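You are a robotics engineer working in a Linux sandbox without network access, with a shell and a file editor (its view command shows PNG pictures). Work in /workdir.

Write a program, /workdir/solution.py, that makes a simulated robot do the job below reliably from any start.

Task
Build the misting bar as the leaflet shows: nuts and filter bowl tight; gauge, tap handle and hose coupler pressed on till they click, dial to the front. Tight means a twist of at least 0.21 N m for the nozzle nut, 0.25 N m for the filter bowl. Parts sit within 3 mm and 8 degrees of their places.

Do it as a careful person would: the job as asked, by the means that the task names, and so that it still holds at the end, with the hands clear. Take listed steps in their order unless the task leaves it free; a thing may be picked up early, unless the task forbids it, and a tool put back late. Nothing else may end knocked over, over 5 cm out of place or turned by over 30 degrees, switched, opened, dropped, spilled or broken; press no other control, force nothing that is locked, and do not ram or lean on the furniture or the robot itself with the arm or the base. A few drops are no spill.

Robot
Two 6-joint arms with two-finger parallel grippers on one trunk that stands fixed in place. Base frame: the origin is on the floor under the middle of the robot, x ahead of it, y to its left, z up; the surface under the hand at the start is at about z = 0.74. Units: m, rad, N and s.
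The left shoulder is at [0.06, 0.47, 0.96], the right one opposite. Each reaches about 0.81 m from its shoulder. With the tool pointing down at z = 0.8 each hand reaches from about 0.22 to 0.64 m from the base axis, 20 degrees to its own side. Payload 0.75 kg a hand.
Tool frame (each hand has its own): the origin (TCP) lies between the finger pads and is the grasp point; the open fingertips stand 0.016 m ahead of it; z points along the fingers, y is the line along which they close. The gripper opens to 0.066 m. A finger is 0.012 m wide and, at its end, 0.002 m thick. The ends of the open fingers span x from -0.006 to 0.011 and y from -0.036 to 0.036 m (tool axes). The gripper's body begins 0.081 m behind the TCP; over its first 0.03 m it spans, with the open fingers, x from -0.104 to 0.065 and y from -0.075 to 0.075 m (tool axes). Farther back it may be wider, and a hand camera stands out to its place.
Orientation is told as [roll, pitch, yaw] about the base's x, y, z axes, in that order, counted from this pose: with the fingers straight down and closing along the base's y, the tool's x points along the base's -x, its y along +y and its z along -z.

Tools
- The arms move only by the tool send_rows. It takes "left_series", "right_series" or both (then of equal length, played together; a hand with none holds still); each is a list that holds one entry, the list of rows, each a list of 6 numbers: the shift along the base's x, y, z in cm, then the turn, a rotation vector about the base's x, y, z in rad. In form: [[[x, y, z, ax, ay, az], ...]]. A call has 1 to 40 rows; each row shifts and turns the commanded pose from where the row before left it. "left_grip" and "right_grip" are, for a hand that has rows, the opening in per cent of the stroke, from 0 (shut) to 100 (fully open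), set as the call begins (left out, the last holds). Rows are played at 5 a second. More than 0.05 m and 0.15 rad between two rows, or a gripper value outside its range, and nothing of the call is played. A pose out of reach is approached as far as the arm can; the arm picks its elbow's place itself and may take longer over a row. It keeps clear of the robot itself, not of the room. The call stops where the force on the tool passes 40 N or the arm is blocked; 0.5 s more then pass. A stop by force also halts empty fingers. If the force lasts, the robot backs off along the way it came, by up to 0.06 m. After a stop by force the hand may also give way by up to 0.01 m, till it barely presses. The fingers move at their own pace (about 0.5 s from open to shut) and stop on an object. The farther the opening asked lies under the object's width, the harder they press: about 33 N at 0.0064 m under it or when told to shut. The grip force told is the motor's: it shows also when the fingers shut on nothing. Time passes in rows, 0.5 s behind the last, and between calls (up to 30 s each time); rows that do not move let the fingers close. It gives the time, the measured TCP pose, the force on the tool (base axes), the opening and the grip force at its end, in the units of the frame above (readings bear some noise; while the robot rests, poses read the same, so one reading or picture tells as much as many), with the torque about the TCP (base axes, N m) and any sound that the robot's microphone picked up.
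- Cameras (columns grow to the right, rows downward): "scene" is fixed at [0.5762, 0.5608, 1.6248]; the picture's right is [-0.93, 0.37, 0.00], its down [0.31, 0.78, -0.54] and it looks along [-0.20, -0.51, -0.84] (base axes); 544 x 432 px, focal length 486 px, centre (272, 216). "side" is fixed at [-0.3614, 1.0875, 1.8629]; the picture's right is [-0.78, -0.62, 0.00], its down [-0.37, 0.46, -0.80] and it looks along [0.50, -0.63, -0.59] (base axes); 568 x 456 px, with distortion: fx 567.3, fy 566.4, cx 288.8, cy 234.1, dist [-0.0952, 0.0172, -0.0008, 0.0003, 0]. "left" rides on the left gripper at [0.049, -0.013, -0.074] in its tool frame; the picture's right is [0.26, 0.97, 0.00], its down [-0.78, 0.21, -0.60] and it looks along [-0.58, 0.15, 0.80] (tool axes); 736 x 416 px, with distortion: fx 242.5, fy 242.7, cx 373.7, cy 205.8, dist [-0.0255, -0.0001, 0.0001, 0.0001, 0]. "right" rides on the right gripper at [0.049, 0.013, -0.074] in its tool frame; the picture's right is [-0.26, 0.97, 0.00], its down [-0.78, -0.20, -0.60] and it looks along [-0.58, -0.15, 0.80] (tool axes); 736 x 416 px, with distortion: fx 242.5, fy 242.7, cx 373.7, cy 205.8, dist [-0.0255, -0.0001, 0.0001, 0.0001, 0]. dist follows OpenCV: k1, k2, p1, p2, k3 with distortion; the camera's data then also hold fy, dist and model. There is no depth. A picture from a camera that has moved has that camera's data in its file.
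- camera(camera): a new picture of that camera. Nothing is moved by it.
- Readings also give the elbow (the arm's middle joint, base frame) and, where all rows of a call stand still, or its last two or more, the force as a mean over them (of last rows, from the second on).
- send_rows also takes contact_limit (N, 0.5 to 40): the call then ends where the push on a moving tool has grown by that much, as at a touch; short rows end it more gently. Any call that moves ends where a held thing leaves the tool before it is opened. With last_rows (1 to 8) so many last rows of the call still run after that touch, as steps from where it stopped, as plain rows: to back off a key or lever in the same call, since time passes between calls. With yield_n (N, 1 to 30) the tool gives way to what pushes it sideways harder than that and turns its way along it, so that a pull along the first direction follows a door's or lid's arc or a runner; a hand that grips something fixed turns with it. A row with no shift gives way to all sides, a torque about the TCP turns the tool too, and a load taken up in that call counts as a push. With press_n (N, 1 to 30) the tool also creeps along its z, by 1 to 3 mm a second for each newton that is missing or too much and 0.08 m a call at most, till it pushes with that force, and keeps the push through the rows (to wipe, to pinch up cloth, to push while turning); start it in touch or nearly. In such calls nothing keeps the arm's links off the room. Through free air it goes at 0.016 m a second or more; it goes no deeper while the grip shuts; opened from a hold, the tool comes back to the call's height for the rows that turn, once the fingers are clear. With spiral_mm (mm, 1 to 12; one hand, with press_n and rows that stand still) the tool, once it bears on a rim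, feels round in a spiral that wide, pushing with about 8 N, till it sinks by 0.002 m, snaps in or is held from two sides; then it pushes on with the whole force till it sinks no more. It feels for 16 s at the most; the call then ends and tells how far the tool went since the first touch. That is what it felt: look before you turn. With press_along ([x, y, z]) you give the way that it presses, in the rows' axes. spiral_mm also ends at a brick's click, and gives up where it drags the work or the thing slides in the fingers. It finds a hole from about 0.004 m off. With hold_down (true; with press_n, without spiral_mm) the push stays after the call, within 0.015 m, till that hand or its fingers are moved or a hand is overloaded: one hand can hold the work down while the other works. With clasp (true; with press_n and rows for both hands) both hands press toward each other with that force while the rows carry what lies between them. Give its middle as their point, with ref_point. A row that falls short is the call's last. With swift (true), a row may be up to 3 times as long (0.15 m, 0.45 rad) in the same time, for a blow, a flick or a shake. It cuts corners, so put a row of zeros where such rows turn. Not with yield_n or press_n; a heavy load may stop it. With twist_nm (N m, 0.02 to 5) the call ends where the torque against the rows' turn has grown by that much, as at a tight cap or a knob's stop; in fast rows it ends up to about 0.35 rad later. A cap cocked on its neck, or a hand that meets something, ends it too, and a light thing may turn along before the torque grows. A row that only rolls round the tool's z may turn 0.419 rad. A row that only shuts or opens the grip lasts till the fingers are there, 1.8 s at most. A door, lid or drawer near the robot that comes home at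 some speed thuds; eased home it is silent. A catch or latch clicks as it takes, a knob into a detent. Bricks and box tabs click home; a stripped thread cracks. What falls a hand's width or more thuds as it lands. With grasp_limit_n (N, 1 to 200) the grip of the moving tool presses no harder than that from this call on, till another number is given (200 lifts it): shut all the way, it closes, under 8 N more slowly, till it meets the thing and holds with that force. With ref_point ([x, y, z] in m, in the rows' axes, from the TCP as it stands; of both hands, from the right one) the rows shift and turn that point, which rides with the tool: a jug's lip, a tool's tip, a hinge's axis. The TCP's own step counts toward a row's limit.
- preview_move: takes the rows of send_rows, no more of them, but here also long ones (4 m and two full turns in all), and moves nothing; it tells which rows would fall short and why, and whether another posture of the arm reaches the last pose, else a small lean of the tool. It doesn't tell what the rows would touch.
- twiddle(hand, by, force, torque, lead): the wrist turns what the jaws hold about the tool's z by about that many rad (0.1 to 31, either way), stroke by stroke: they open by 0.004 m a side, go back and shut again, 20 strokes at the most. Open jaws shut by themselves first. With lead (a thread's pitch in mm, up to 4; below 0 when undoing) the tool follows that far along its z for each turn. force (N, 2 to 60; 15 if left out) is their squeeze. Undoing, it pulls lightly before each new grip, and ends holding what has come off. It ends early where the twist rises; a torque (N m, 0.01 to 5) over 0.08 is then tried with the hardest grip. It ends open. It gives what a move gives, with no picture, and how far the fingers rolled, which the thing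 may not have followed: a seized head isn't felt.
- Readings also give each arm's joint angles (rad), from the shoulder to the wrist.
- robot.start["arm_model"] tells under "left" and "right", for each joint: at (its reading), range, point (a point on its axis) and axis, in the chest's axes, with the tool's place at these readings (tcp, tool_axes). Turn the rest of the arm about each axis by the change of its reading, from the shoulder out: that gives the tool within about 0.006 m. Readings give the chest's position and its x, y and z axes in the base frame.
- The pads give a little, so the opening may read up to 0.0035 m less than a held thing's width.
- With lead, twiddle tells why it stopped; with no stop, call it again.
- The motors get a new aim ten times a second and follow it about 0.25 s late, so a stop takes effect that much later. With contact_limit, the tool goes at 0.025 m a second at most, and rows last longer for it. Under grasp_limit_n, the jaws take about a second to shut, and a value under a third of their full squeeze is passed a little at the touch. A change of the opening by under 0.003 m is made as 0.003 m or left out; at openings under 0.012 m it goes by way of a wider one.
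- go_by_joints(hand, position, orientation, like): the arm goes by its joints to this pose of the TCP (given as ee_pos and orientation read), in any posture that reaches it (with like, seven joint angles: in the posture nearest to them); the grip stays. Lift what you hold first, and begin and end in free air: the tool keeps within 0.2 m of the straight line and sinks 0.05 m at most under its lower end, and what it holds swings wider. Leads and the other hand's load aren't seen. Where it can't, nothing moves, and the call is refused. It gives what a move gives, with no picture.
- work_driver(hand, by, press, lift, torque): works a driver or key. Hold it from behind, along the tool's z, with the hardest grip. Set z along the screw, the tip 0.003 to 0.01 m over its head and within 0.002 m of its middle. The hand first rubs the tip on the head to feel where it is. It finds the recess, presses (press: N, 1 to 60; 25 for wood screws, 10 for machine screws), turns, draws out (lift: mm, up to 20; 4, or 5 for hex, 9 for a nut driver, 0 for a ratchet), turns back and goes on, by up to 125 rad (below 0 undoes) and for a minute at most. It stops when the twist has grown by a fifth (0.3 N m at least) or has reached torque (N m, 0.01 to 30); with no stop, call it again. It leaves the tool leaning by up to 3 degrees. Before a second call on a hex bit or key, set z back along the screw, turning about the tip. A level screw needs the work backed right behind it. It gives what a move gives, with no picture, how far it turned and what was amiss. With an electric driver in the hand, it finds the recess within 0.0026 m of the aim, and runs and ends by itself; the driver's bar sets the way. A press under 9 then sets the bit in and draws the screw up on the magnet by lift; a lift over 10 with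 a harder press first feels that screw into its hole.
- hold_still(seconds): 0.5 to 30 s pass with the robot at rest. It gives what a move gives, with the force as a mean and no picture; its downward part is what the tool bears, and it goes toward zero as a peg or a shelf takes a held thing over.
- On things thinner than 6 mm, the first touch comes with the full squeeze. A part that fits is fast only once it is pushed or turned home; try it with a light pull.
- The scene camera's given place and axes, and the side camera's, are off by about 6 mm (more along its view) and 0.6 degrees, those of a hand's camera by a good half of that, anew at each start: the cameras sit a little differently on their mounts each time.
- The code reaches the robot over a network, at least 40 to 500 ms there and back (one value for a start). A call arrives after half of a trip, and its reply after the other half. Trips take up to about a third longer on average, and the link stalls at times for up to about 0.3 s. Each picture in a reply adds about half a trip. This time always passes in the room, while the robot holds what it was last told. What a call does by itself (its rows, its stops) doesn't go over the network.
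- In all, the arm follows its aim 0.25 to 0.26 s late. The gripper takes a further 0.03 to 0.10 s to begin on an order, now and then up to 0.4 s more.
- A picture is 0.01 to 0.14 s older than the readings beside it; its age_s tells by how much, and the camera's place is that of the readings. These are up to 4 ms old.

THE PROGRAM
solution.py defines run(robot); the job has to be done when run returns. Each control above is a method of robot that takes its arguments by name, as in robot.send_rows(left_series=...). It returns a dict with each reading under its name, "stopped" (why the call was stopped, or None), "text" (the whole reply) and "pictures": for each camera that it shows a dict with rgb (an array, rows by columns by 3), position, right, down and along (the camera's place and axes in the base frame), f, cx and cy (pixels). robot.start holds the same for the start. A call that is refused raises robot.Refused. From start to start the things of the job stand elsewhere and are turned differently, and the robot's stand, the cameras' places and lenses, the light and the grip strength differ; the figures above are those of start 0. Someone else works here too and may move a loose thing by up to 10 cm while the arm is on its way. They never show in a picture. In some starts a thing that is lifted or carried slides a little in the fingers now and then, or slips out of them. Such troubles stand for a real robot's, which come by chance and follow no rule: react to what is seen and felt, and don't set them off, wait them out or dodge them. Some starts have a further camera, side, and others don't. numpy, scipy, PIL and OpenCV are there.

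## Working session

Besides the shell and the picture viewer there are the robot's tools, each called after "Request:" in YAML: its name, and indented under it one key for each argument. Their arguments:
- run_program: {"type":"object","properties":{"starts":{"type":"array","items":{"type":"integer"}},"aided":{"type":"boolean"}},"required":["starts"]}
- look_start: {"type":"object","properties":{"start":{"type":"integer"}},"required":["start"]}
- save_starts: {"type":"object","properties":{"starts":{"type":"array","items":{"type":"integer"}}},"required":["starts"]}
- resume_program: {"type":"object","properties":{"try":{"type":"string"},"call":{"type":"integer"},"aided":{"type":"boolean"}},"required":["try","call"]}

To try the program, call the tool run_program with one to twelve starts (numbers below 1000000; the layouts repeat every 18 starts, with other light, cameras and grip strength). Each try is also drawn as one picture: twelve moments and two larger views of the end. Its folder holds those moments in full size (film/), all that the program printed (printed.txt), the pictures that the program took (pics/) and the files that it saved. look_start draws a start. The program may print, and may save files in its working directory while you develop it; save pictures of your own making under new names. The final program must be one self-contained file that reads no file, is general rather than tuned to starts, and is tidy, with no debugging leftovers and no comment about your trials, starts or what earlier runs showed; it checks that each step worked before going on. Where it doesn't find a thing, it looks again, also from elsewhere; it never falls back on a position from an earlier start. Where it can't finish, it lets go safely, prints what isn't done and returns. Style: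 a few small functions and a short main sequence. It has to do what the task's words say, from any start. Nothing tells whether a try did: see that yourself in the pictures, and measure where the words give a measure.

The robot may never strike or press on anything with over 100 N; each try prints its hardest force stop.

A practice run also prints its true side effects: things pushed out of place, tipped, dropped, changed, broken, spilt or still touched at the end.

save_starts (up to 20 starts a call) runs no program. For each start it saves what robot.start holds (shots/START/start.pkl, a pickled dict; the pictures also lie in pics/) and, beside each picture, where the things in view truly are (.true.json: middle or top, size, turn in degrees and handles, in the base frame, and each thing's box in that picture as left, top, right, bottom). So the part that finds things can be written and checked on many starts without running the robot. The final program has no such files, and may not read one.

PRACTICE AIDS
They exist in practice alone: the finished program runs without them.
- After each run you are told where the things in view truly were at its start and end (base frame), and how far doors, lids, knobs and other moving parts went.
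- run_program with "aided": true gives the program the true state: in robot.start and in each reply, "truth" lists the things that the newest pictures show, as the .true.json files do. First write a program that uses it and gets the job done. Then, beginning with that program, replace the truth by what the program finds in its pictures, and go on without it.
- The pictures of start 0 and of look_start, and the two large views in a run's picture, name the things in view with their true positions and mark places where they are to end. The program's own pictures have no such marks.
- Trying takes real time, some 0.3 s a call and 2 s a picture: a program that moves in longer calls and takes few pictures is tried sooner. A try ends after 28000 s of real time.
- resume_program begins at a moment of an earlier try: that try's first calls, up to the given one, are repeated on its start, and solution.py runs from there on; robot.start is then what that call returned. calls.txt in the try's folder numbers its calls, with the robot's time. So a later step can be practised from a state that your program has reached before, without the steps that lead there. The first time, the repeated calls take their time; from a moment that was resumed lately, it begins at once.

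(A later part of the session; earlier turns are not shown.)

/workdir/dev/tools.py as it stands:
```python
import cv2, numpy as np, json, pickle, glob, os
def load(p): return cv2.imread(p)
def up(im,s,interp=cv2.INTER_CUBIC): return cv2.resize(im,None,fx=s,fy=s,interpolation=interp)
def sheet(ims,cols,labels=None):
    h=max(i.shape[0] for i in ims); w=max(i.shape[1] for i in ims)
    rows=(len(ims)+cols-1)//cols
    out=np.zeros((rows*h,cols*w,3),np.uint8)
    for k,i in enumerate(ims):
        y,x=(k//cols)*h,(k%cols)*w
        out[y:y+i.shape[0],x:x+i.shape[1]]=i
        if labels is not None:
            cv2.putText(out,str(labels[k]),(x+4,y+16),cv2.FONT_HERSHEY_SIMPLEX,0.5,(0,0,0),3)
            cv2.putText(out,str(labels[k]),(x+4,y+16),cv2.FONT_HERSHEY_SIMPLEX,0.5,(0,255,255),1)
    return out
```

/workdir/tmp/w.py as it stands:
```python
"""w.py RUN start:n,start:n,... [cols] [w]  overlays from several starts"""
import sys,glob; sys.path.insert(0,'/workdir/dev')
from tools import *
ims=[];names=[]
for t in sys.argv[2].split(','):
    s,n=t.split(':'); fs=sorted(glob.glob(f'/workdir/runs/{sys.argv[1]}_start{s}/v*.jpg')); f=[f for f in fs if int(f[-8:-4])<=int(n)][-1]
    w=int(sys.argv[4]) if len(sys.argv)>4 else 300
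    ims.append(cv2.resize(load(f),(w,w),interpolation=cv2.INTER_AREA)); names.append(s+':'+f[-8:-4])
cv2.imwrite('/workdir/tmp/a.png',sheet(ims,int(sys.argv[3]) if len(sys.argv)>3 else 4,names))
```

```bash
cd /workdir; awk '$1>=160 && $1<=192' runs/029_start39/trace.txt | cut -c1-150; python tmp/w.py 029 39:168,39:176,39:250,41:730,41:760,41:767 3 380
```

```text
160 l 2  e [-0.5 0.2 -1.5] [4 3 -0] z 19.0 w 27.7 F [-2.6 1.7 1.1] T [0.06 0.07 -0.03] 
161 l 2  e [-0.8 0.8 -1.5] [7 -0 -3] z 19.0 w 11.4 F [-2.9 1.8 1.5] T [0.01 -0.07 -0.02] 
162 l 4  e [0.7 0.7 0.7] [-3 -9 9] z 53.3 w 11.4 F [-0.2 0.1 -2.2] T [-0.02 -0.06 0.02] 
163 l 16  e [-1.7 -1.2 -0.5] [1 3 -7] z 99.8 w 11.2 F [0.8 0.0 1.3] T [0.04 0.08 0.00] 
164 l 1  e [-0.1 0.1 -0.8] [-2 0 -4] z 96.1 w 11.2 F [1.1 -0.3 1.6] T [0.07 0.05 0.02] 
165    look bar 0.66 637 [-0.1 0.3] [-0.7] cam 0.71
165    fit blue nozzle share 0.39 gain 0.77 good 0.83 [0.2 -0.2 0.5] [-1 3 0]
165    fit blue nozzle share 0.41 gain 0.78 good 0.83 [0.2 -0.3 0.1] [2 17 0]
165    fit blue nozzle share 0.41 gain 0.78 good 0.83 [0.2 -0.3 0.1] [2 17 0]
165    fit blue nozzle share 0.44 gain 0.78 good 0.84 [-6.2 3.3 -1.2] [196 366 -1]
165    fit blue nozzle share 0.30 gain 0.61 good 0.74 [1.6 -0.8 -0.7] [-82 -150 -0]
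165    fit blue nozzle share 0.39 gain 0.76 good 0.82 [0.7 -0.5 -3.4] [-4 -10 -0]
165    fit blue nozzle share 0.16 gain 0.56 good 0.69 [-0.6 0.3 -0.6] [19 34 -0]
165    fit blue nozzle share 0.17 gain 0.56 good 0.75 [0.9 -0.7 -0.4] [-32 -59 -0]
165    fit blue nozzle share 0.27 gain 0.72 good 0.76 [1.4 -0.6 0.2] [-35 -58 -0]
165    fit blue nozzle share 0.46 gain 0.79 good 0.80 [-2.9 1.9 2.3] [-3 -5 0]
165    fit blue nozzle share 0.25 gain 0.59 good 0.72 [0.8 0.2 0.9] [-16 -23 1]
165    fit blue nozzle share 0.05 gain 0.52 good 0.73 [-1.6 0.7 -0.2] [40 74 -0]
165    fit blue nozzle share 0.16 gain 0.51 good 0.69 [-1.5 1.0 -0.9] [17 35 -1]
165    fit blue nozzle share 0.13 gain 0.54 good 0.75 [0.3 -0.2 -0.8] [-11 -17 1]
165    fit blue nozzle share 0.08 gain 0.28 good 0.63 [0.0 -0.1 -0.5] [-4 -12 0]
165    fit blue nozzle share 0.03 gain 0.07 good 0.52 [0.2 -0.1 0.4] [10 19 -0]
165    fit blue nozzle share 0.10 gain 0.26 good 0.63 [-0.4 0.4 0.9] [16 26 -0]
165    fit blue nozzle share 0.39 gain 0.79 good 0.85 [-4.1 2.5 1.6] [22 59 1]
165    fit blue nozzle share 0.19 gain 0.59 good 0.72 [-0.9 1.0 0.4] [34 77 -3]
165    fit blue nozzle share 0.33 gain 0.78 good 0.84 [1.0 -0.3 -1.2] [-83 -138 2]
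165    fit blue nozzle share 0.13 gain 0.56 good 0.67 [3.4 -1.7 0.7] [-87 -155 0]
165    fit blue nozzle share 0.52 gain 0.79 good 0.80 [1.4 -0.7 0.8] [-21 -41 1]
165    fit blue nozzle share 0.11 gain 0.24 good 0.55 [0.1 0.3 -0.5] [4 4 -1]
165    fit blue nozzle share 0.29 gain 0.57 good 0.70 [0.5 -0.4 0.0] [65 83 -2]
165    fit blue nozzle share 0.54 gain 0.77 good 0.79 [1.1 -0.8 -0.4] [-61 -118 3]
165    fit blue nozzle share 0.23 gain 0.50 good 0.68 [2.4 -1.2 -0.7] [2 -6 -2]
165    fit blue nozzle share 0.07 gain 0.33 good 0.58 [0.7 -0.3 -0.2] [6 7 -0]
165    fit blue nozzle share 0.51 gain 0.82 good 0.82 [2.7 -1.3 4.1] [-88 -163 2]
165    fit blue nozzle share 0.11 gain 0.07 good 0.47 [-1.2 1.2 0.5] [3 6 0]
165 ##    in hand 0.54 [-3.8 -0.2 -3.8 -5.2 -533.0 -0.5]
166 l 28  e [-0.1 -0.1 0.4] [-7 1 -2] z 93.3 w 11.2 F [0.5 0.0 1.0] T [0.06 0.06 0.01] 
167 l 1  e [-0.0 -0.0 0.4] [-8 1 -2] z 89.3 w 11.2 F [0.6 -0.7 0.0] T [0.09 0.03 -0.01] 
168    look bar 0.64 169 [-0.1 0.0] [0.4] cam 0.79
168    fit blue nozzle share 0.53 gain 0.82 good 0.83 [0.1 0.1 -0.1] [-1 1 0]
168    fit blue nozzle share 0.55 gain 0.81 good 0.82 [0.0 -0.0 -0.4] [-16 -1 -0]
168 ##    in hand 0.53 [-0.1 -0.1 0.1 -0.8 1.2 -0.3]
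169 l 1  e [-0.6 -0.2 -0.2] [-5 0 -1] z 85.0 w 11.2 F [0.9 -0.5 1.3] T [0.09 0.04 0.01] 
170 l 3  e [-1.0 0.4 -2.8] [4 -1 -1] z 84.7 w 11.2 F [2.8 -1.2 5.1] T [0.04 0.09 -0.01] 
170 ##    sunk, left [8.5]
171 l 1  e [0.2 -0.4 -0.1] [2 -4 -4] z 84.9 w 11.2 F [1.2 -1.3 -1.3] T [-0.05 -0.04 0.00] 
172 l 1  e [0.2 -0.7 1.9] [1 -2 1] z 87.8 w 11.2 F [0.9 -0.3 -2.2] T [-0.05 -0.03 0.02] 
173    look bar 0.61 159 [-0.0 -0.1] [1.1] cam 0.77
173    fit blue nozzle share 0.51 gain 0.82 good 0.82 [0.0 -0.0 -0.1] [-2 1 0]
173    fit blue nozzle share 0.55 gain 0.82 good 0.82 [-0.1 -0.3 -1.2] [-35 5 -0]
173 ##    in hand 0.51 [-0.0 -0.0 0.1 -0.8 2.2 -0.3]
174 l 1  e [-1.7 -0.8 -0.9] [5 6 -0] z 85.8 w 11.2 F [-4.1 1.5 0.9] T [-0.07 -0.02 -0.03] 
175 l 1  e [-1.1 -0.8 -0.4] [-0 -3 -0] z 85.3 w 11.2 F [-3.8 3.0 0.7] T [-0.02 -0.06 0.04] 
176 l 1  e [-1.4 -0.1 -0.6] [-1 5 -2] z 85.5 w 11.2 F [6.2 -3.7 -0.2] T [0.01 0.07 -0.01] 
177 l 1  e [1.0 0.1 0.0] [-1 -2 4] z 84.9 w 11.2 F [1.5 -1.1 -0.8] T [0.02 -0.05 0.02] 
178 l 3  e [0.1 -0.0 -2.7] [3 -3 -4] z 84.8 w 11.2 F [-4.6 3.1 5.0] T [-0.04 -0.06 -0.01] 
178 ##    sunk, left [8.4]
179 l 1  e [-0.8 0.6 -2.0] [-1 0 0] z 86.9 w 11.2 F [0.2 -0.1 0.7] T [-0.01 0.07 0.01] 
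180 l 1  e [0.8 0.9 1.6] [-1 -8 4] z 88.3 w 11.2 F [5.6 -2.9 -1.7] T [0.02 -0.07 0.02] 
181 l 1  e [0.5 -0.4 0.5] [-4 -5 3] z 89.5 w 11.2 F [6.7 -4.3 -0.8] T [-0.01 0.08 0.00] 
182    look bar 0.64 167 [-0.2 -0.0] [0.1] cam 0.77
182    fit blue nozzle share 0.50 gain 0.81 good 0.82 [-0.0 0.0 -0.1] [-1 2 0]
182    fit blue nozzle share 0.54 gain 0.81 good 0.82 [-0.1 -0.2 -0.9] [-31 1 -0]
182 ##    in hand 0.50 [-0.0 0.0 0.1 -2.3 0.7 -0.8]
183 l 1  e [1.1 -0.1 0.3] [2 -0 2] z 84.8 w 11.2 F [3.7 -2.0 4.8] T [0.05 0.10 -0.03] 
184 l 1  e [0.8 -0.0 0.2] [2 2 -1] z 84.9 w 11.2 F [-3.1 1.5 2.4] T [-0.09 -0.07 0.03] 
185 l 1  e [0.8 -0.1 0.1] [2 2 1] z 85.0 w 11.2 F [-3.8 2.6 1.7] T [-0.06 -0.10 0.06] 
186 l 1  e [0.7 -0.2 0.1] [-0 2 2] z 84.9 w 11.2 F [-5.1 2.6 1.5] T [-0.06 -0.04 -0.01] 
187 l 3  e [-0.3 0.7 -2.7] [5 4 -1] z 84.9 w 11.2 F [-3.4 2.4 1.9] T [0.06 0.00 -0.08] 
188 l 3  e [-1.3 0.9 -5.5] [7 6 -2] z 84.8 w 11.2 F [-6.8 4.0 7.3] T [-0.07 0.01 -0.01] 
188 ##    sunk, left [8.4]
189 l 1  e [-0.4 0.2 0.1] [2 3 -2] z 85.0 w 11.2 F [-2.0 1.2 0.1] T [-0.06 -0.07 0.04] 
190 l 1  e [0.5 -0.5 2.6] [-1 -5 -3] z 87.4 w 11.2 F [0.8 0.1 -1.4] T [-0.06 -0.07 0.03] 
191 l 1  e [0.1 0.2 1.2] [-3 -2 0] z 88.8 w 11.2 F [-0.5 -0.6 -1.1] T [-0.03 -0.08 0.06] 
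192    look bar 0.63 167 [-0.1 -0.1] [-0.1] cam 0.78
192    fit blue nozzle share 0.50 gain 0.82 good 0.82 [0.0 0.1 -0.2] [-0 1 0]
192    fit blue nozzle share 0.53 gain 0.82 good 0.83 [-0.0 -0.1 -0.6] [-22 1 -0]
192 ##    in hand 0.50 [-0.1 -0.0 0.1 -0.9 0.3 -0.3]
```

View /workdir/tmp/a.png

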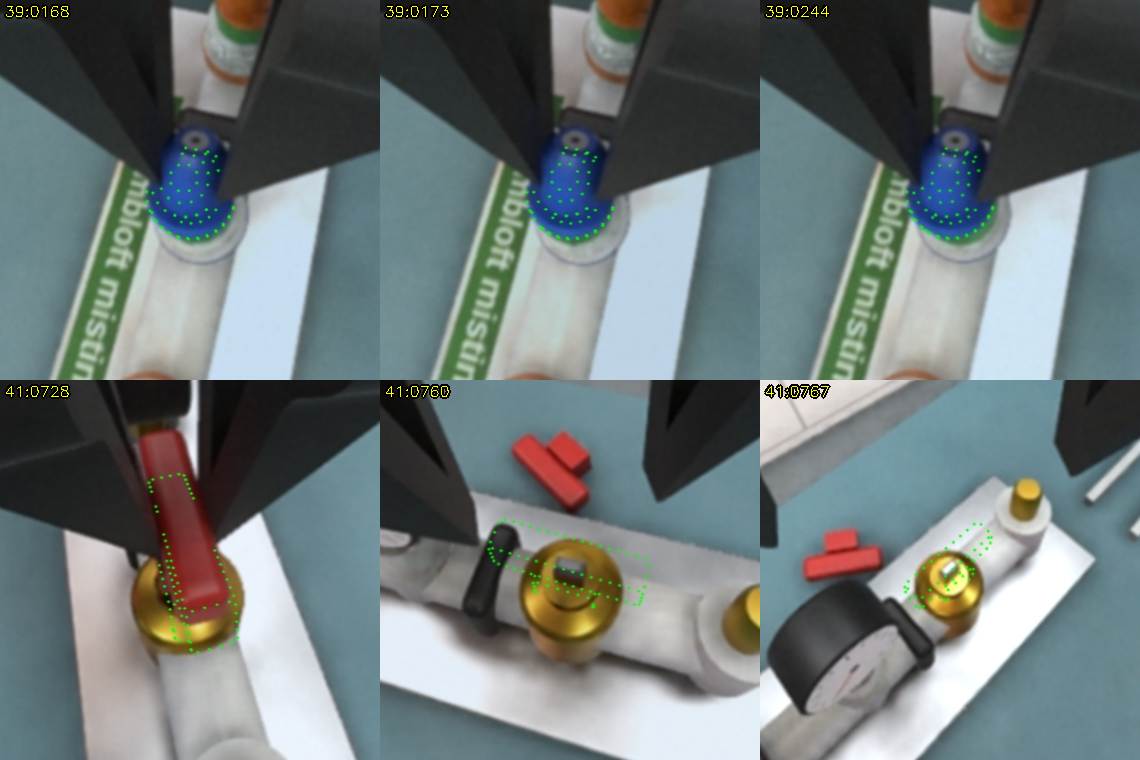

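```bash
cd /workdir; wc -l src/*.py; cat src/a_base.py src/b_model.py src/b_parts.py
```

```text
  229 src/a_base.py
   84 src/b_model.py
  100 src/b_parts.py
  203 src/c_vision.py
   80 src/d_arm.py
  155 src/e_find.py
  196 src/f_move.py
   86 src/g_plan.py
  166 src/h_bench.py
  399 src/i_job.py
 1698 total
"""Builds the misting bar: finds each part with the hand cameras, fits it and checks it.

All places are in the bench frame: origin under the manifold's middle on the mat, axes as the base's.
"""
from collections import Counter
from functools import partial
from itertools import product

import cv2
import numpy as np
from scipy.spatial.distance import cdist

MM = 1e-3
UP = np.array([0., 0., 1.])
SIDE = {'left': 1, 'right': -1}


# ---------------------------------------------------------------- poses

def rot(w):
    return cv2.Rodrigues(np.asarray(w, float))[0]


def rotvec(R):
    w = np.array([R[2, 1] - R[1, 2], R[0, 2] - R[2, 0], R[1, 0] - R[0, 1]]) / 2
    s, c = np.linalg.norm(w), (np.trace(R) - 1) / 2
    if s < 1e-3 and c < 0:
        return cv2.Rodrigues(np.array(R))[0].ravel()
    return w * np.arctan2(s, c) / max(s, 1e-12)


def rx(a):
    return rot([a, 0, 0])


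def ry(a):
    return rot([0, a, 0])


def rz(a):
    return rot([0, 0, a])


def pose(R=np.eye(3), p=(0, 0, 0)):
    M = np.eye(4)
    M[:3, :3], M[:3, 3] = R, p
    return M


def inv(M):
    return pose(M[:3, :3].T, -M[:3, :3].T @ M[:3, 3])


def apply(M, X):
    return np.asarray(X) @ M[:3, :3].T + M[:3, 3]


def shifted(M, d):
    return pose(M[:3, :3], M[:3, 3] + d)


def twist(x, centre):
    """The shift x[:3] with the turn x[3:] about a centre."""
    R = rot(x[3:])
    return pose(R, centre + x[:3] - R @ centre)


def offset(A, B):
    """The twist about B's origin that brings B to A."""
    return np.r_[A[:3, 3] - B[:3, 3], rotvec(A[:3, :3] @ B[:3, :3].T)]


def norm(v):
    return np.linalg.norm(v, axis=-1)


def unit(v):
    return v / np.maximum(norm(v), 1e-12)[..., None]


def angle(a, b):
    return np.arccos(np.clip(unit(a) @ unit(b), -1, 1))


# ---------------------------------------------------------------- arm kinematics (base frame)

DOWN = np.diag([-1., 1., -1.])
UPPER_ARM, FOREARM, HAND = np.array([0.06, 0, 0.3]), 0.3, 0.2
JOINT_LOW = np.array([-3., -1.7, 0.38, -2.9, 0.12, -2.95])
JOINT_HIGH = np.array([3., 1.2, 2.75, 2.9, 2.1, 2.95])


def shoulder(hand):
    return np.array([0.06, 0.47 * SIDE[hand], 0.96])


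def forward(hand, q):
    """Tool pose, and a point on and the direction of each joint's axis."""
    A = rz(q[0])
    B = A @ ry(q[1])
    C = B @ ry(q[2])
    D = C @ rz(q[3])
    F = D @ ry(q[4])
    start = shoulder(hand)
    elbow = start + B @ UPPER_ARM
    wrist = elbow + C[:, 2] * FOREARM
    return (pose(F @ rz(q[5]), wrist + F[:, 2] * HAND), np.array([start, start, elbow, wrist, wrist, wrist]),
            np.array([UP, A[:, 1], B[:, 1], C[:, 2], D[:, 1], F[:, 2]]))


def inverse(hand, M):
    """Joint angles for a tool pose; the arm is stretched toward a pose out of reach."""
    w = M[:3, 3] - M[:3, 2] * HAND - shoulder(hand)
    upper, crank = norm(UPPER_ARM), np.arctan2(UPPER_ARM[0], UPPER_ARM[2])
    bend = np.arccos(np.clip((w @ w - upper ** 2 - FOREARM ** 2) / (2 * upper * FOREARM), -1, 1))
    waist = np.arctan2(w[1], w[0])
    lift = (np.arctan2(norm(w[:2]), w[2]) - crank
            - np.arctan2(FOREARM * np.sin(bend), upper + FOREARM * np.cos(bend)))
    R = (rz(waist) @ ry(lift + bend + crank)).T @ M[:3, :3]
    return np.array([waist, lift, bend + crank, np.arctan2(R[1, 2], R[0, 2]),
                     np.arccos(np.clip(R[2, 2], -1, 1)), np.arctan2(R[2, 1], -R[2, 0])])


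# ---------------------------------------------------------------- shapes

class Shape:
    """Convex solids, each (round, pose, half sizes, colour); a round one is a cone's frustum along its z."""

    def __init__(self, solids):
        self.solids = solids
        self.round, self.pose, self.size, self.rgb = (np.array(column) for column in zip(*solids))
        self.radius = np.where(self.round, np.hypot(self.size[:, :2].max(1), self.size[:, 2]), norm(self.size))

    def at(self, M):
        return Shape([(rnd, M @ P, size, rgb) for rnd, P, size, rgb in self.solids])

    def lit(self, light):
        return Shape([(rnd, P, size, light * np.array(rgb)) for rnd, P, size, rgb in self.solids])

    def __add__(self, other):
        return Shape(self.solids + other.solids) if other else self

    def points(self, j, U):
        """Points of the solids j, given in coordinates that run from -1 to 1 across each."""
        z = self.size[j]
        r = (z[:, 0] + z[:, 1] + (z[:, 1] - z[:, 0]) * U[:, 2]) / 2
        P = U * np.where(self.round[j, None], np.c_[r, r, z[:, 2]], z)
        return np.einsum('kab,kb->ka', self.pose[j, :3, :3], P) + self.pose[j, :3, 3]

    def distance(self, X, within=0.03):
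        """Least signed distance of the points X from the solids."""
        i, j = np.nonzero(cdist(X, self.pose[:, :3, 3]) < self.radius + within)
        p, z = np.einsum('kab,ka->kb', self.pose[j, :3, :3], X[i] - self.pose[j, :3, 3]), self.size[j]
        r = (z[:, 0] + z[:, 1] + (z[:, 1] - z[:, 0]) * np.clip(p[:, 2] / z[:, 2], -1, 1)) / 2
        d = np.abs(p) - z
        d[self.round[j], :2] = np.c_[norm(p[:, :2]) - r, 0 * r - 1][self.round[j]]
        return (norm(np.maximum(d, 0)) + np.minimum(d.max(1), 0)).min(initial=within)

    def cast(self, eye, D):
        """Nearest solid (or -1), its distance and its normal along the unit rays D."""
        v = self.pose[:, :3, 3] - eye
        gap = norm(v) ** 2 - self.radius ** 2
        i, j = np.nonzero(D @ v.T >= np.where(gap > 0, np.sqrt(np.abs(gap)), -np.inf))
        R, z, rnd, k = self.pose[:, :3, :3], self.size[j], self.round[j], np.arange(len(i))
        p, d = np.einsum('jab,ja->jb', R, -v)[j], np.einsum('kab,ka->kb', R[j], D[i])
        d = np.where(np.abs(d) < 1e-9, 1e-9, d)
        enter, leave = (-np.sign(d) * z - p) / d, (np.sign(d) * z - p) / d
        face = np.where(rnd, 2, enter.argmax(1))
        t, n = enter[k, face], np.zeros_like(d)
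        n[k, face] = -np.sign(d[k, face])
        taper = (z[:, 1] - z[:, 0]) / (2 * z[:, 2])
        r = (z[:, 0] + z[:, 1]) / 2 + taper * p[:, 2]
        a = d[:, 0] ** 2 + d[:, 1] ** 2 - (taper * d[:, 2]) ** 2
        b = p[:, 0] * d[:, 0] + p[:, 1] * d[:, 1] - taper * d[:, 2] * r
        c = p[:, 0] ** 2 + p[:, 1] ** 2 - r * r
        cap, root = (a * t + 2 * b) * t + c <= 0, (-b - np.sqrt(np.maximum(b * b - a * c, 0))) / a
        wall = rnd & ~cap & (b * b > a * c) & (root >= t) & (root <= leave[:, 2])
        hit = np.where(rnd, cap | wall, t < leave.min(1))
        t = np.where(wall, root, t)
        n[wall] = unit(np.c_[unit((p + t[:, None] * d)[wall, :2]), -taper[wall]])
        k = k[hit & (t > 0)]
        k = k[np.argsort(-t[k])]
        who, far, N = np.full(len(D), -1), np.full(len(D), 9.), np.zeros((len(D), 3))
        who[i[k]], far[i[k]], N[i[k]] = j[k], t[k], np.einsum('kab,kb->ka', R[j[k]], n[k])
        return who, far, N

    def outline(self, eye, gap):
        """Points on the solids' edges and limbs as seen from eye: solid, coordinates, and those of a neighbour."""
        found = []
        for j, (rnd, M, z, _) in enumerate(self.solids):
            e = (eye - M[:3, 3]) @ M[:3, :3]
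            step, flat = gap * max(norm(e) - self.radius[j] / 2, 0.1), z[2] < 0.2 * MM

            def ticks(half):
                n = max(1, int(2 * half / step))
                return ((np.arange(n) + .5) * 2 / n - 1)[:, None] + [0, 1e-3]

            if rnd:
                for side in (1,) if flat else (-1, 1):
                    a = ticks(max(np.pi * z[max(side, 0)], 4 * step)) * np.pi
                    found.append((j, np.dstack([np.cos(a), np.sin(a), 0 * a + side])))
                c = (z[0] + z[1] + (z[1] - z[0]) * e[2] / z[2]) / 2 / max(norm(e[:2]), 1e-9)
                if abs(c) < 1 and z[2] > step / 4:
                    t = ticks(z[2])
                    for a in np.arctan2(e[1], e[0]) + np.arccos(c) * np.array([-1, 1]):
                        found.append((j, np.dstack([0 * t + np.cos(a), 0 * t + np.sin(a), t])))
                continue
            for k in range(2 if flat else 3):
                t, m, n = ticks(z[k]), (k + 1) % 3, (k + 2) % 3
                for a, b in (-1, -1), (-1, 1), (1, -1), (1, 1):
                    if (a * e[m] > z[m] or b * e[n] > z[n]) and not (flat and (b, a)[k] < 0):
                        found.append((j, np.roll(np.dstack([t, 0 * t + a, 0 * t + b]), k, 2)))
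        U = np.concatenate([u for _, u in found])
        return np.concatenate([np.full(len(u), j) for j, u in found]), U[:, 0], U[:, 1]


def box(centre, size, rgb, yaw=0.):
    """A box, in millimetres."""
    return [(False, pose(rz(yaw), np.array(centre) * MM), np.array(size) * MM / 2, rgb)]


def turned(rgb, *profile, at=(0, 0, 0), axis=np.eye(3)):
    """A turned body from (height, diameter) pairs, in millimetres."""
    return [(True, pose(axis, (at + axis[:, 2] * (z0 + z1) / 2) * MM), np.array([d0, d1, z1 - z0]) * MM / 2, rgb)
            for (z0, d0), (z1, d1) in zip(profile, profile[1:]) if z1 > z0]


def disc(rgb, z, diameter, **place):
    return turned(rgb, (z, diameter), (z + 0.1, diameter), **place)


# ---------------------------------------------------------------- the bench and the hand (mm)

MAT, TABLE, STEEL, LABEL = (104, 135, 143), (125, 132, 134), (168, 171, 172), (80, 125, 75)
WHITE, GREY, MESH, HOLE = (203, 204, 204), (148, 156, 156), (105, 115, 118), (75, 78, 78)
BLACK, DARK, BRASS, GLASS = (52, 57, 59), (11, 12, 12), (160, 132, 52), (100, 121, 137)
ORANGE, BLUE, GREEN, LIME = (208, 115, 48), (52, 93, 195), (78, 162, 90), (110, 195, 62)
RED, YELLOW = (185, 67, 60), (202, 185, 60)
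ALONG_Y, FACING_FRONT = rx(-np.pi / 2), ry(-np.pi / 2)
OUTLET_Y = (211.8, 153.8, 95.8, 37.8)
FILTER_Y, GAUGE_Y, TAP_Y, SPIGOT_Y = -35., -104.9, -160.9, -214.8
TABLE_Z = -7.5


def manifold(bands):
    s = box((0, 0, 4), (79.1, 478.7, 8.1), (100, 130, 138)) + box((0, 0, 8.1), (79.1, 478.7, .1), STEEL)
    s += box((-28.6, 124.9, 8.2), (15.7, 149.6, .2), LABEL)
    s += turned(WHITE, (-215, 25), (228, 25), (228, 27.5), (236.5, 27.5), at=(0, 0, 25.8), axis=ALONG_Y)
    for y, band in zip(OUTLET_Y, bands):
        at = (0, y, 0)
        s += turned(WHITE, (26, 18), (39, 26.8), (46.3, 26.8), (46.3, 22.4), (59.4, 22.4), at=at)
        s += turned(band, (39.1, 27.4), (46.1, 27.4), at=at) + disc(HOLE, 59.4, 13.4, at=at)
    at = (0, FILTER_Y, 0)
    s += turned(BLACK, (12, 46.6), (40.8, 46.6), (40.8, 53.6), (46.6, 53.6), (46.6, 41.6), (59.2, 41.6), at=at)
    s += disc(DARK, 59.2, 26.6, at=at)
    at = (0, GAUGE_Y, 0)
    s += turned(WHITE, (25.8, 27.1), (39.8, 27.1), (39.8, 21), (54.6, 21), at=at) + disc(HOLE, 54.6, 9.8, at=at)
    s += turned(BRASS, (12, 31.9), (40.4, 31.9), (48.7, 17.2), at=(0, TAP_Y, 0))
    s += box((0, TAP_Y, 52.9), (4.8, 8.9, 8.4), GREY)
    s += turned(WHITE, (14, 29.1), (44.8, 29.1), at=(0, SPIGOT_Y, 0))
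    s += turned(BRASS, (44.8, 14.2), (62.4, 14.2), at=(0, SPIGOT_Y, 0))
    for y in 182.7, 66.7, -132.9:
        s += box((0, y, 23.1), (29.8, 8.6, 30.1), BLACK)
    return Shape(s)


def table():
    s = box((90, 0, TABLE_Z - 10), (700, 1300, 20), TABLE) + box((-49.8, 0, -3.8), (340, 879.8, 7.4), MAT)
    for y, width, top, hole in (285, 30.3, 22, 13), (342, 26.4, 10, 8.4):
        s += box((-35, y, top / 2), (220.7, width, top), WHITE)
        for x in -125, -65, -5, 55:
            s += disc(HOLE, top, hole, at=(x, y, 0))
    for x in -46, -14:
        s += box((x, -300, 4.7), (6, 64, 9.5), WHITE)
    s += box((-29.9, -385.2, 8.1), (30.1, 30.1, 16.2), WHITE) + disc(HOLE, 16.2, 9.5, at=(-29.9, -385.2, 0))
    return Shape(s)


FIXTURES = table()
MOUNT = {'left': pose(rot([-0.5445, -0.4191, 1.263]), [0.0487, -0.0127, -0.074]),
         'right': pose(rot([-0.4489, -0.5835, 1.7597]), [0.0485, 0.0133, -0.0748])}
STROKE = 0.066
PINCH = np.array([3.2, 0, 12]) * MM
FINGER_EDGES = np.array([[(-1.3, -0.1, 15.85), (-25.2, 6.6, -49.6)], [(-1.3, -0.1, 15.85), (7.3, 0, 16)],
                         [(8.4, 2, 16), (19.6, 26.3, -39.6)]])
FINGER_WEDGE = np.array([(-1.3, 0, 16), (8.4, 0, 16), (8.4, 2, 16), (-1.3, 2, 16),
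                         (-25.2, 6.6, -50), (19.6, 5.6, -39.6), (19.6, 26.3, -39.6), (-21.5, 26.3, -39.6)])
FINGER_BASE = np.array([(x, y, z) for y in (6.5, 26.5) for x, z in (
    (19, -38), (28, -45), (31, -53), (29, -62), (23, -68), (23, -85), (-28, -85), (-28, -56), (-25, -49))])


def both_fingers(points, opening):
    """Points of one finger (mm, y from its tip's face) for each of the two, in the tool frame."""
    return [(points * MM + [0, opening / 2, 0]) * [1, side, 1] for side in (-1, 1)]


def skin(corners, n):
    """Points on the edges and inside of a block given by two faces of four corners each."""
    a, b, c = (t[..., None] for t in np.meshgrid(*[np.linspace(0, 1, k) for k in n], indexing='ij'))
    low, high = ((1 - b) * ((1 - a) * f[0] + a * f[1]) + b * ((1 - a) * f[3] + a * f[2]) for f in (corners[:4], corners[4:]))
    return ((1 - c) * low + c * high).reshape(-1, 3)


def block(x0, x1, y0, y1, z0, z1, n):
    return skin(np.array([(x, y, z) for z in (z0, z1) for x, y in ((x0, y0), (x1, y0), (x1, y1), (x0, y1))]), n)


FINGER_TIP = skin(FINGER_WEDGE, (4, 2, 15))
FINGER_ROOT = block(-28, 30, 6.5, 27, -48, -78, (4, 2, 3))
PALM = np.r_[block(-104, 65, -75, 75, -81, -140, (9, 8, 2)), block(35, 72, -38, 38, -62, -81, (3, 5, 1)),
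             block(-45, 45, -45, 45, -185, -240, (2, 2, 2))] * MM
BEHIND = Shape(box((250, 190, 55), (190, 300, 125), GREY)
               + [(False, pose(ry(0.42), (0.275, -0.19, 0.135)), np.array([0.04, 0.255, 0.175]), GREY)])


# ---------------------------------------------------------------- the parts (mm, z up as fitted, origin at the foot)

LEANS = np.radians([0, 12, 24, 34, 42, 50, 57, 64, 77, 90, 103, 120, 140])


def pinching(point, lean, yaw=0.):
    """The tool's pose when it pinches a point, leaning about the closing line."""
    R = rz(yaw) @ ry(-lean) @ DOWN
    return pose(R, point - R @ PINCH)


class Grasp:
    """A way to hold a part: the tool's pose on it, the width between the fingers, how far they open, and a price."""

    def __init__(self, G, width, room, price):
        self.G, self.width, self.opening, self.price = G, width * MM, min((width + room) * MM, STROKE), price


def pinches(point, width, turn=np.eye(3), leans=np.r_[LEANS, -LEANS[1:]], price=0.):
    """The grasps across a width at a point of a part: at all leans, and for tight spots shallower and narrower."""
    return [Grasp(pose(turn, np.array(point) * MM) @ pinching(np.zeros(3), lean) @ pose(p=-UP * shallow * MM),
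                  width, room, price + extra)
            for lean in leans for shallow, room, extra in ((0, 15, 0), (2.5, 10, 0.8), (4.5, 7, 3))]


def endwise(length):
    """The grasps across the two ends of a lying part."""
    return pinches((0, 0, length / 2), length, rx(np.pi / 2), [0], 1)


class Kind:
    """A kind of part: its shape, the colour that it is found by, the tilts at which it rests and its grasps."""

    def __init__(self, name, solids, colour, tilts, grasps, symmetry=0):
        self.name, self.shape, self.colour, self.grasps = name, Shape(solids), colour, grasps
        self.symmetry, self.wobble = symmetry, 0.012
        self.spins = np.array([pose(rz(2 * np.pi * k / (symmetry or 24))) for k in range(symmetry or 24)])
        self.hull = np.concatenate([self.shape.points(*self.shape.outline(eye, 0.01)[:2])
                                    for eye in np.array([[.2, .2, .2], [-.2, -.2, -.2]])])
        self.height = self.hull[:, 2].max()
        self.middle = UP * self.height / 2
        self.extent = norm(self.hull - self.middle).max()
        self.key_height = min(self.height / 2, 15 * MM)
        self.rests, self.stands, self.holders = self.tilted(tilts), self.tilted(tilts), []

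    def tilted(self, tilts):
        """The part's turns at these tilts and all headings, each with its middle's height over the ground."""
        turns = [rz(yaw) @ ry(tilt) for tilt in np.radians(tilts)
                 for yaw in (np.arange(18) * np.pi / 9 if self.symmetry or abs(np.sin(tilt)) > 0.1 else [0])]
        return [(R, -((self.hull - self.middle) @ R[2]).min()) for R in turns]

    def turn_between(self, A, B):
        """The angle between two poses, leaving out turns that the part's symmetry hides."""
        if not self.symmetry:
            return angle(A[:3, 2], B[:3, 2])
        return min(norm(offset(spun, B)[3:]) for spun in A @ self.spins)

    def levelled(self, M):
        """The same pose of a round part with its y axis level."""
        return M if self.symmetry else M @ pose(rz(np.arctan2(M[2, 1], M[2, 0]) * (abs(M[2, 2]) < 0.99)))


def nozzle(name, rgb):
    return Kind(name, turned(rgb, (0, 5.6), (1, 7.7), (6.1, 7.7), (6.1, 18.9), (9, 18.9), (9, 12.9), (21.4, 12.9),
                             (25.1, 8.9)) + disc(WHITE, 25.1, 5), rgb, (0, 43, 103), pinches((0, 0, 17.5), 12.9) + endwise(25.1))


STRAINER = Kind('tip strainer', turned(MESH, (0, 9.7), (1.6, 11.9), (19.5, 11.9))
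                + turned(GREEN, (19.5, 18.9), (28.3, 18.9)) + disc((27, 58, 30), 28.3, 9.2),
                GREEN, (0, 50, 80, 180), pinches((0, 0, 24.5), 18.9) + endwise(28.3))
NOZZLES = {ORANGE: nozzle('orange nozzle', ORANGE), BLUE: nozzle('blue nozzle', BLUE)}
NUT = Kind('nozzle nut', turned(BLACK, (0, 31.5), (18.6, 31.5), (18.6, 30.3), (23.6, 30.3), (25.3, 27.5))
           + disc(DARK, 25.3, 14.2), BLACK, (0, 90), pinches((0, 0, 12), 31) + endwise(25.3))
RING = Kind('sealing ring', sum((turned(RED, (-4, 5.4), (4, 5.4), at=rz(a) @ [23.65, 0, 2.3], axis=rz(a) @ ALONG_Y)
                                 for a in np.arange(20) * np.pi / 10), []),
            RED, (0, 12, 30), sum((pinches((0, y, z), 4, price=z - 4)[::3] for y in (-23.5, 23.5) for z in (4, 5.3, 6.6)), []))
SCREEN = Kind('filter screen', turned(YELLOW, (0, 25.5), (5.6, 25.5)) + turned(MESH, (5.6, 23.5), (47.6, 23.5))
              + turned(YELLOW, (47.6, 25.5), (53.2, 25.5)) + disc((45, 45, 30), 53.2, 17.5)
              + disc((45, 45, 30), -0.1, 17.5), YELLOW, (0, 90), pinches((0, 0, 42), 25) + endwise(53.2))
BOWL = Kind('filter bowl', turned(BLACK, (0, 53.9), (11.4, 53.9)) + turned(GLASS, (11.4, 46.2), (53, 46.2), (56, 43.6)),
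            BLACK, (0, 90), pinches((0, 0, 40), 46.2))
GAUGE = Kind('gauge', turned(BRASS, (0, 8.1), (12.5, 8.1), (12.5, 14.9), (22, 14.9))
             + turned(BLACK, (-10.5, 41.4), (10.7, 41.4), at=(0, 0, 42.5), axis=FACING_FRONT)
             + disc(WHITE, 10.7, 38.1, at=(0, 0, 42.5), axis=FACING_FRONT),
             BLACK, (0, 90, -90),
             sum((pinches((0, 0, 42.5), 41.4, rz(yaw), [lean], 2 * (-1.2 < lean < 0.3))
                  for yaw in (0, np.pi) for lean in np.r_[LEANS, -LEANS[1:]]), [])
             + sum((pinches((0, 0, 42.5), 41.4, rx(a), [np.pi / 2, -np.pi / 2], 1) for a in (-.9, -.45, .45, .9)), []), 1)
HANDLE = Kind('tap handle', box((0, 0, 6), (12.8, 18, 12), RED) + box((0, 0, 17.8), (9, 43.3, 11.6), RED),
              RED, (0, 98), pinches((0, 0, 18), 9, rz(np.pi / 2))
              + sum((pinches((x, 0, 17.8), 43.3, price=1)[::3] for x in (-3, 0, 3)), []), 2)
COUPLER = Kind('hose coupler', turned(LIME, (0, 28.5), (23, 28.5))
               + turned(GREY, (23, 28.2), (30, 23.4), (30, 11.7), (49, 11.7)), LIME, (0, 90), pinches((0, 0, 15), 28) + endwise(49))
RING.rests.append((np.eye(3), 12 * MM))
RING.stands = RING.tilted([0])
HANDLE.stands += HANDLE.tilted([14])
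GAUGE.stands, GAUGE.wobble = GAUGE.tilted([90, -90]), 0.06
GAUGE.holders = [pose(rz(yaw), np.array([-29.9, -385.2, 3.7]) * MM) for yaw in np.arange(12) * np.pi / 6]
```

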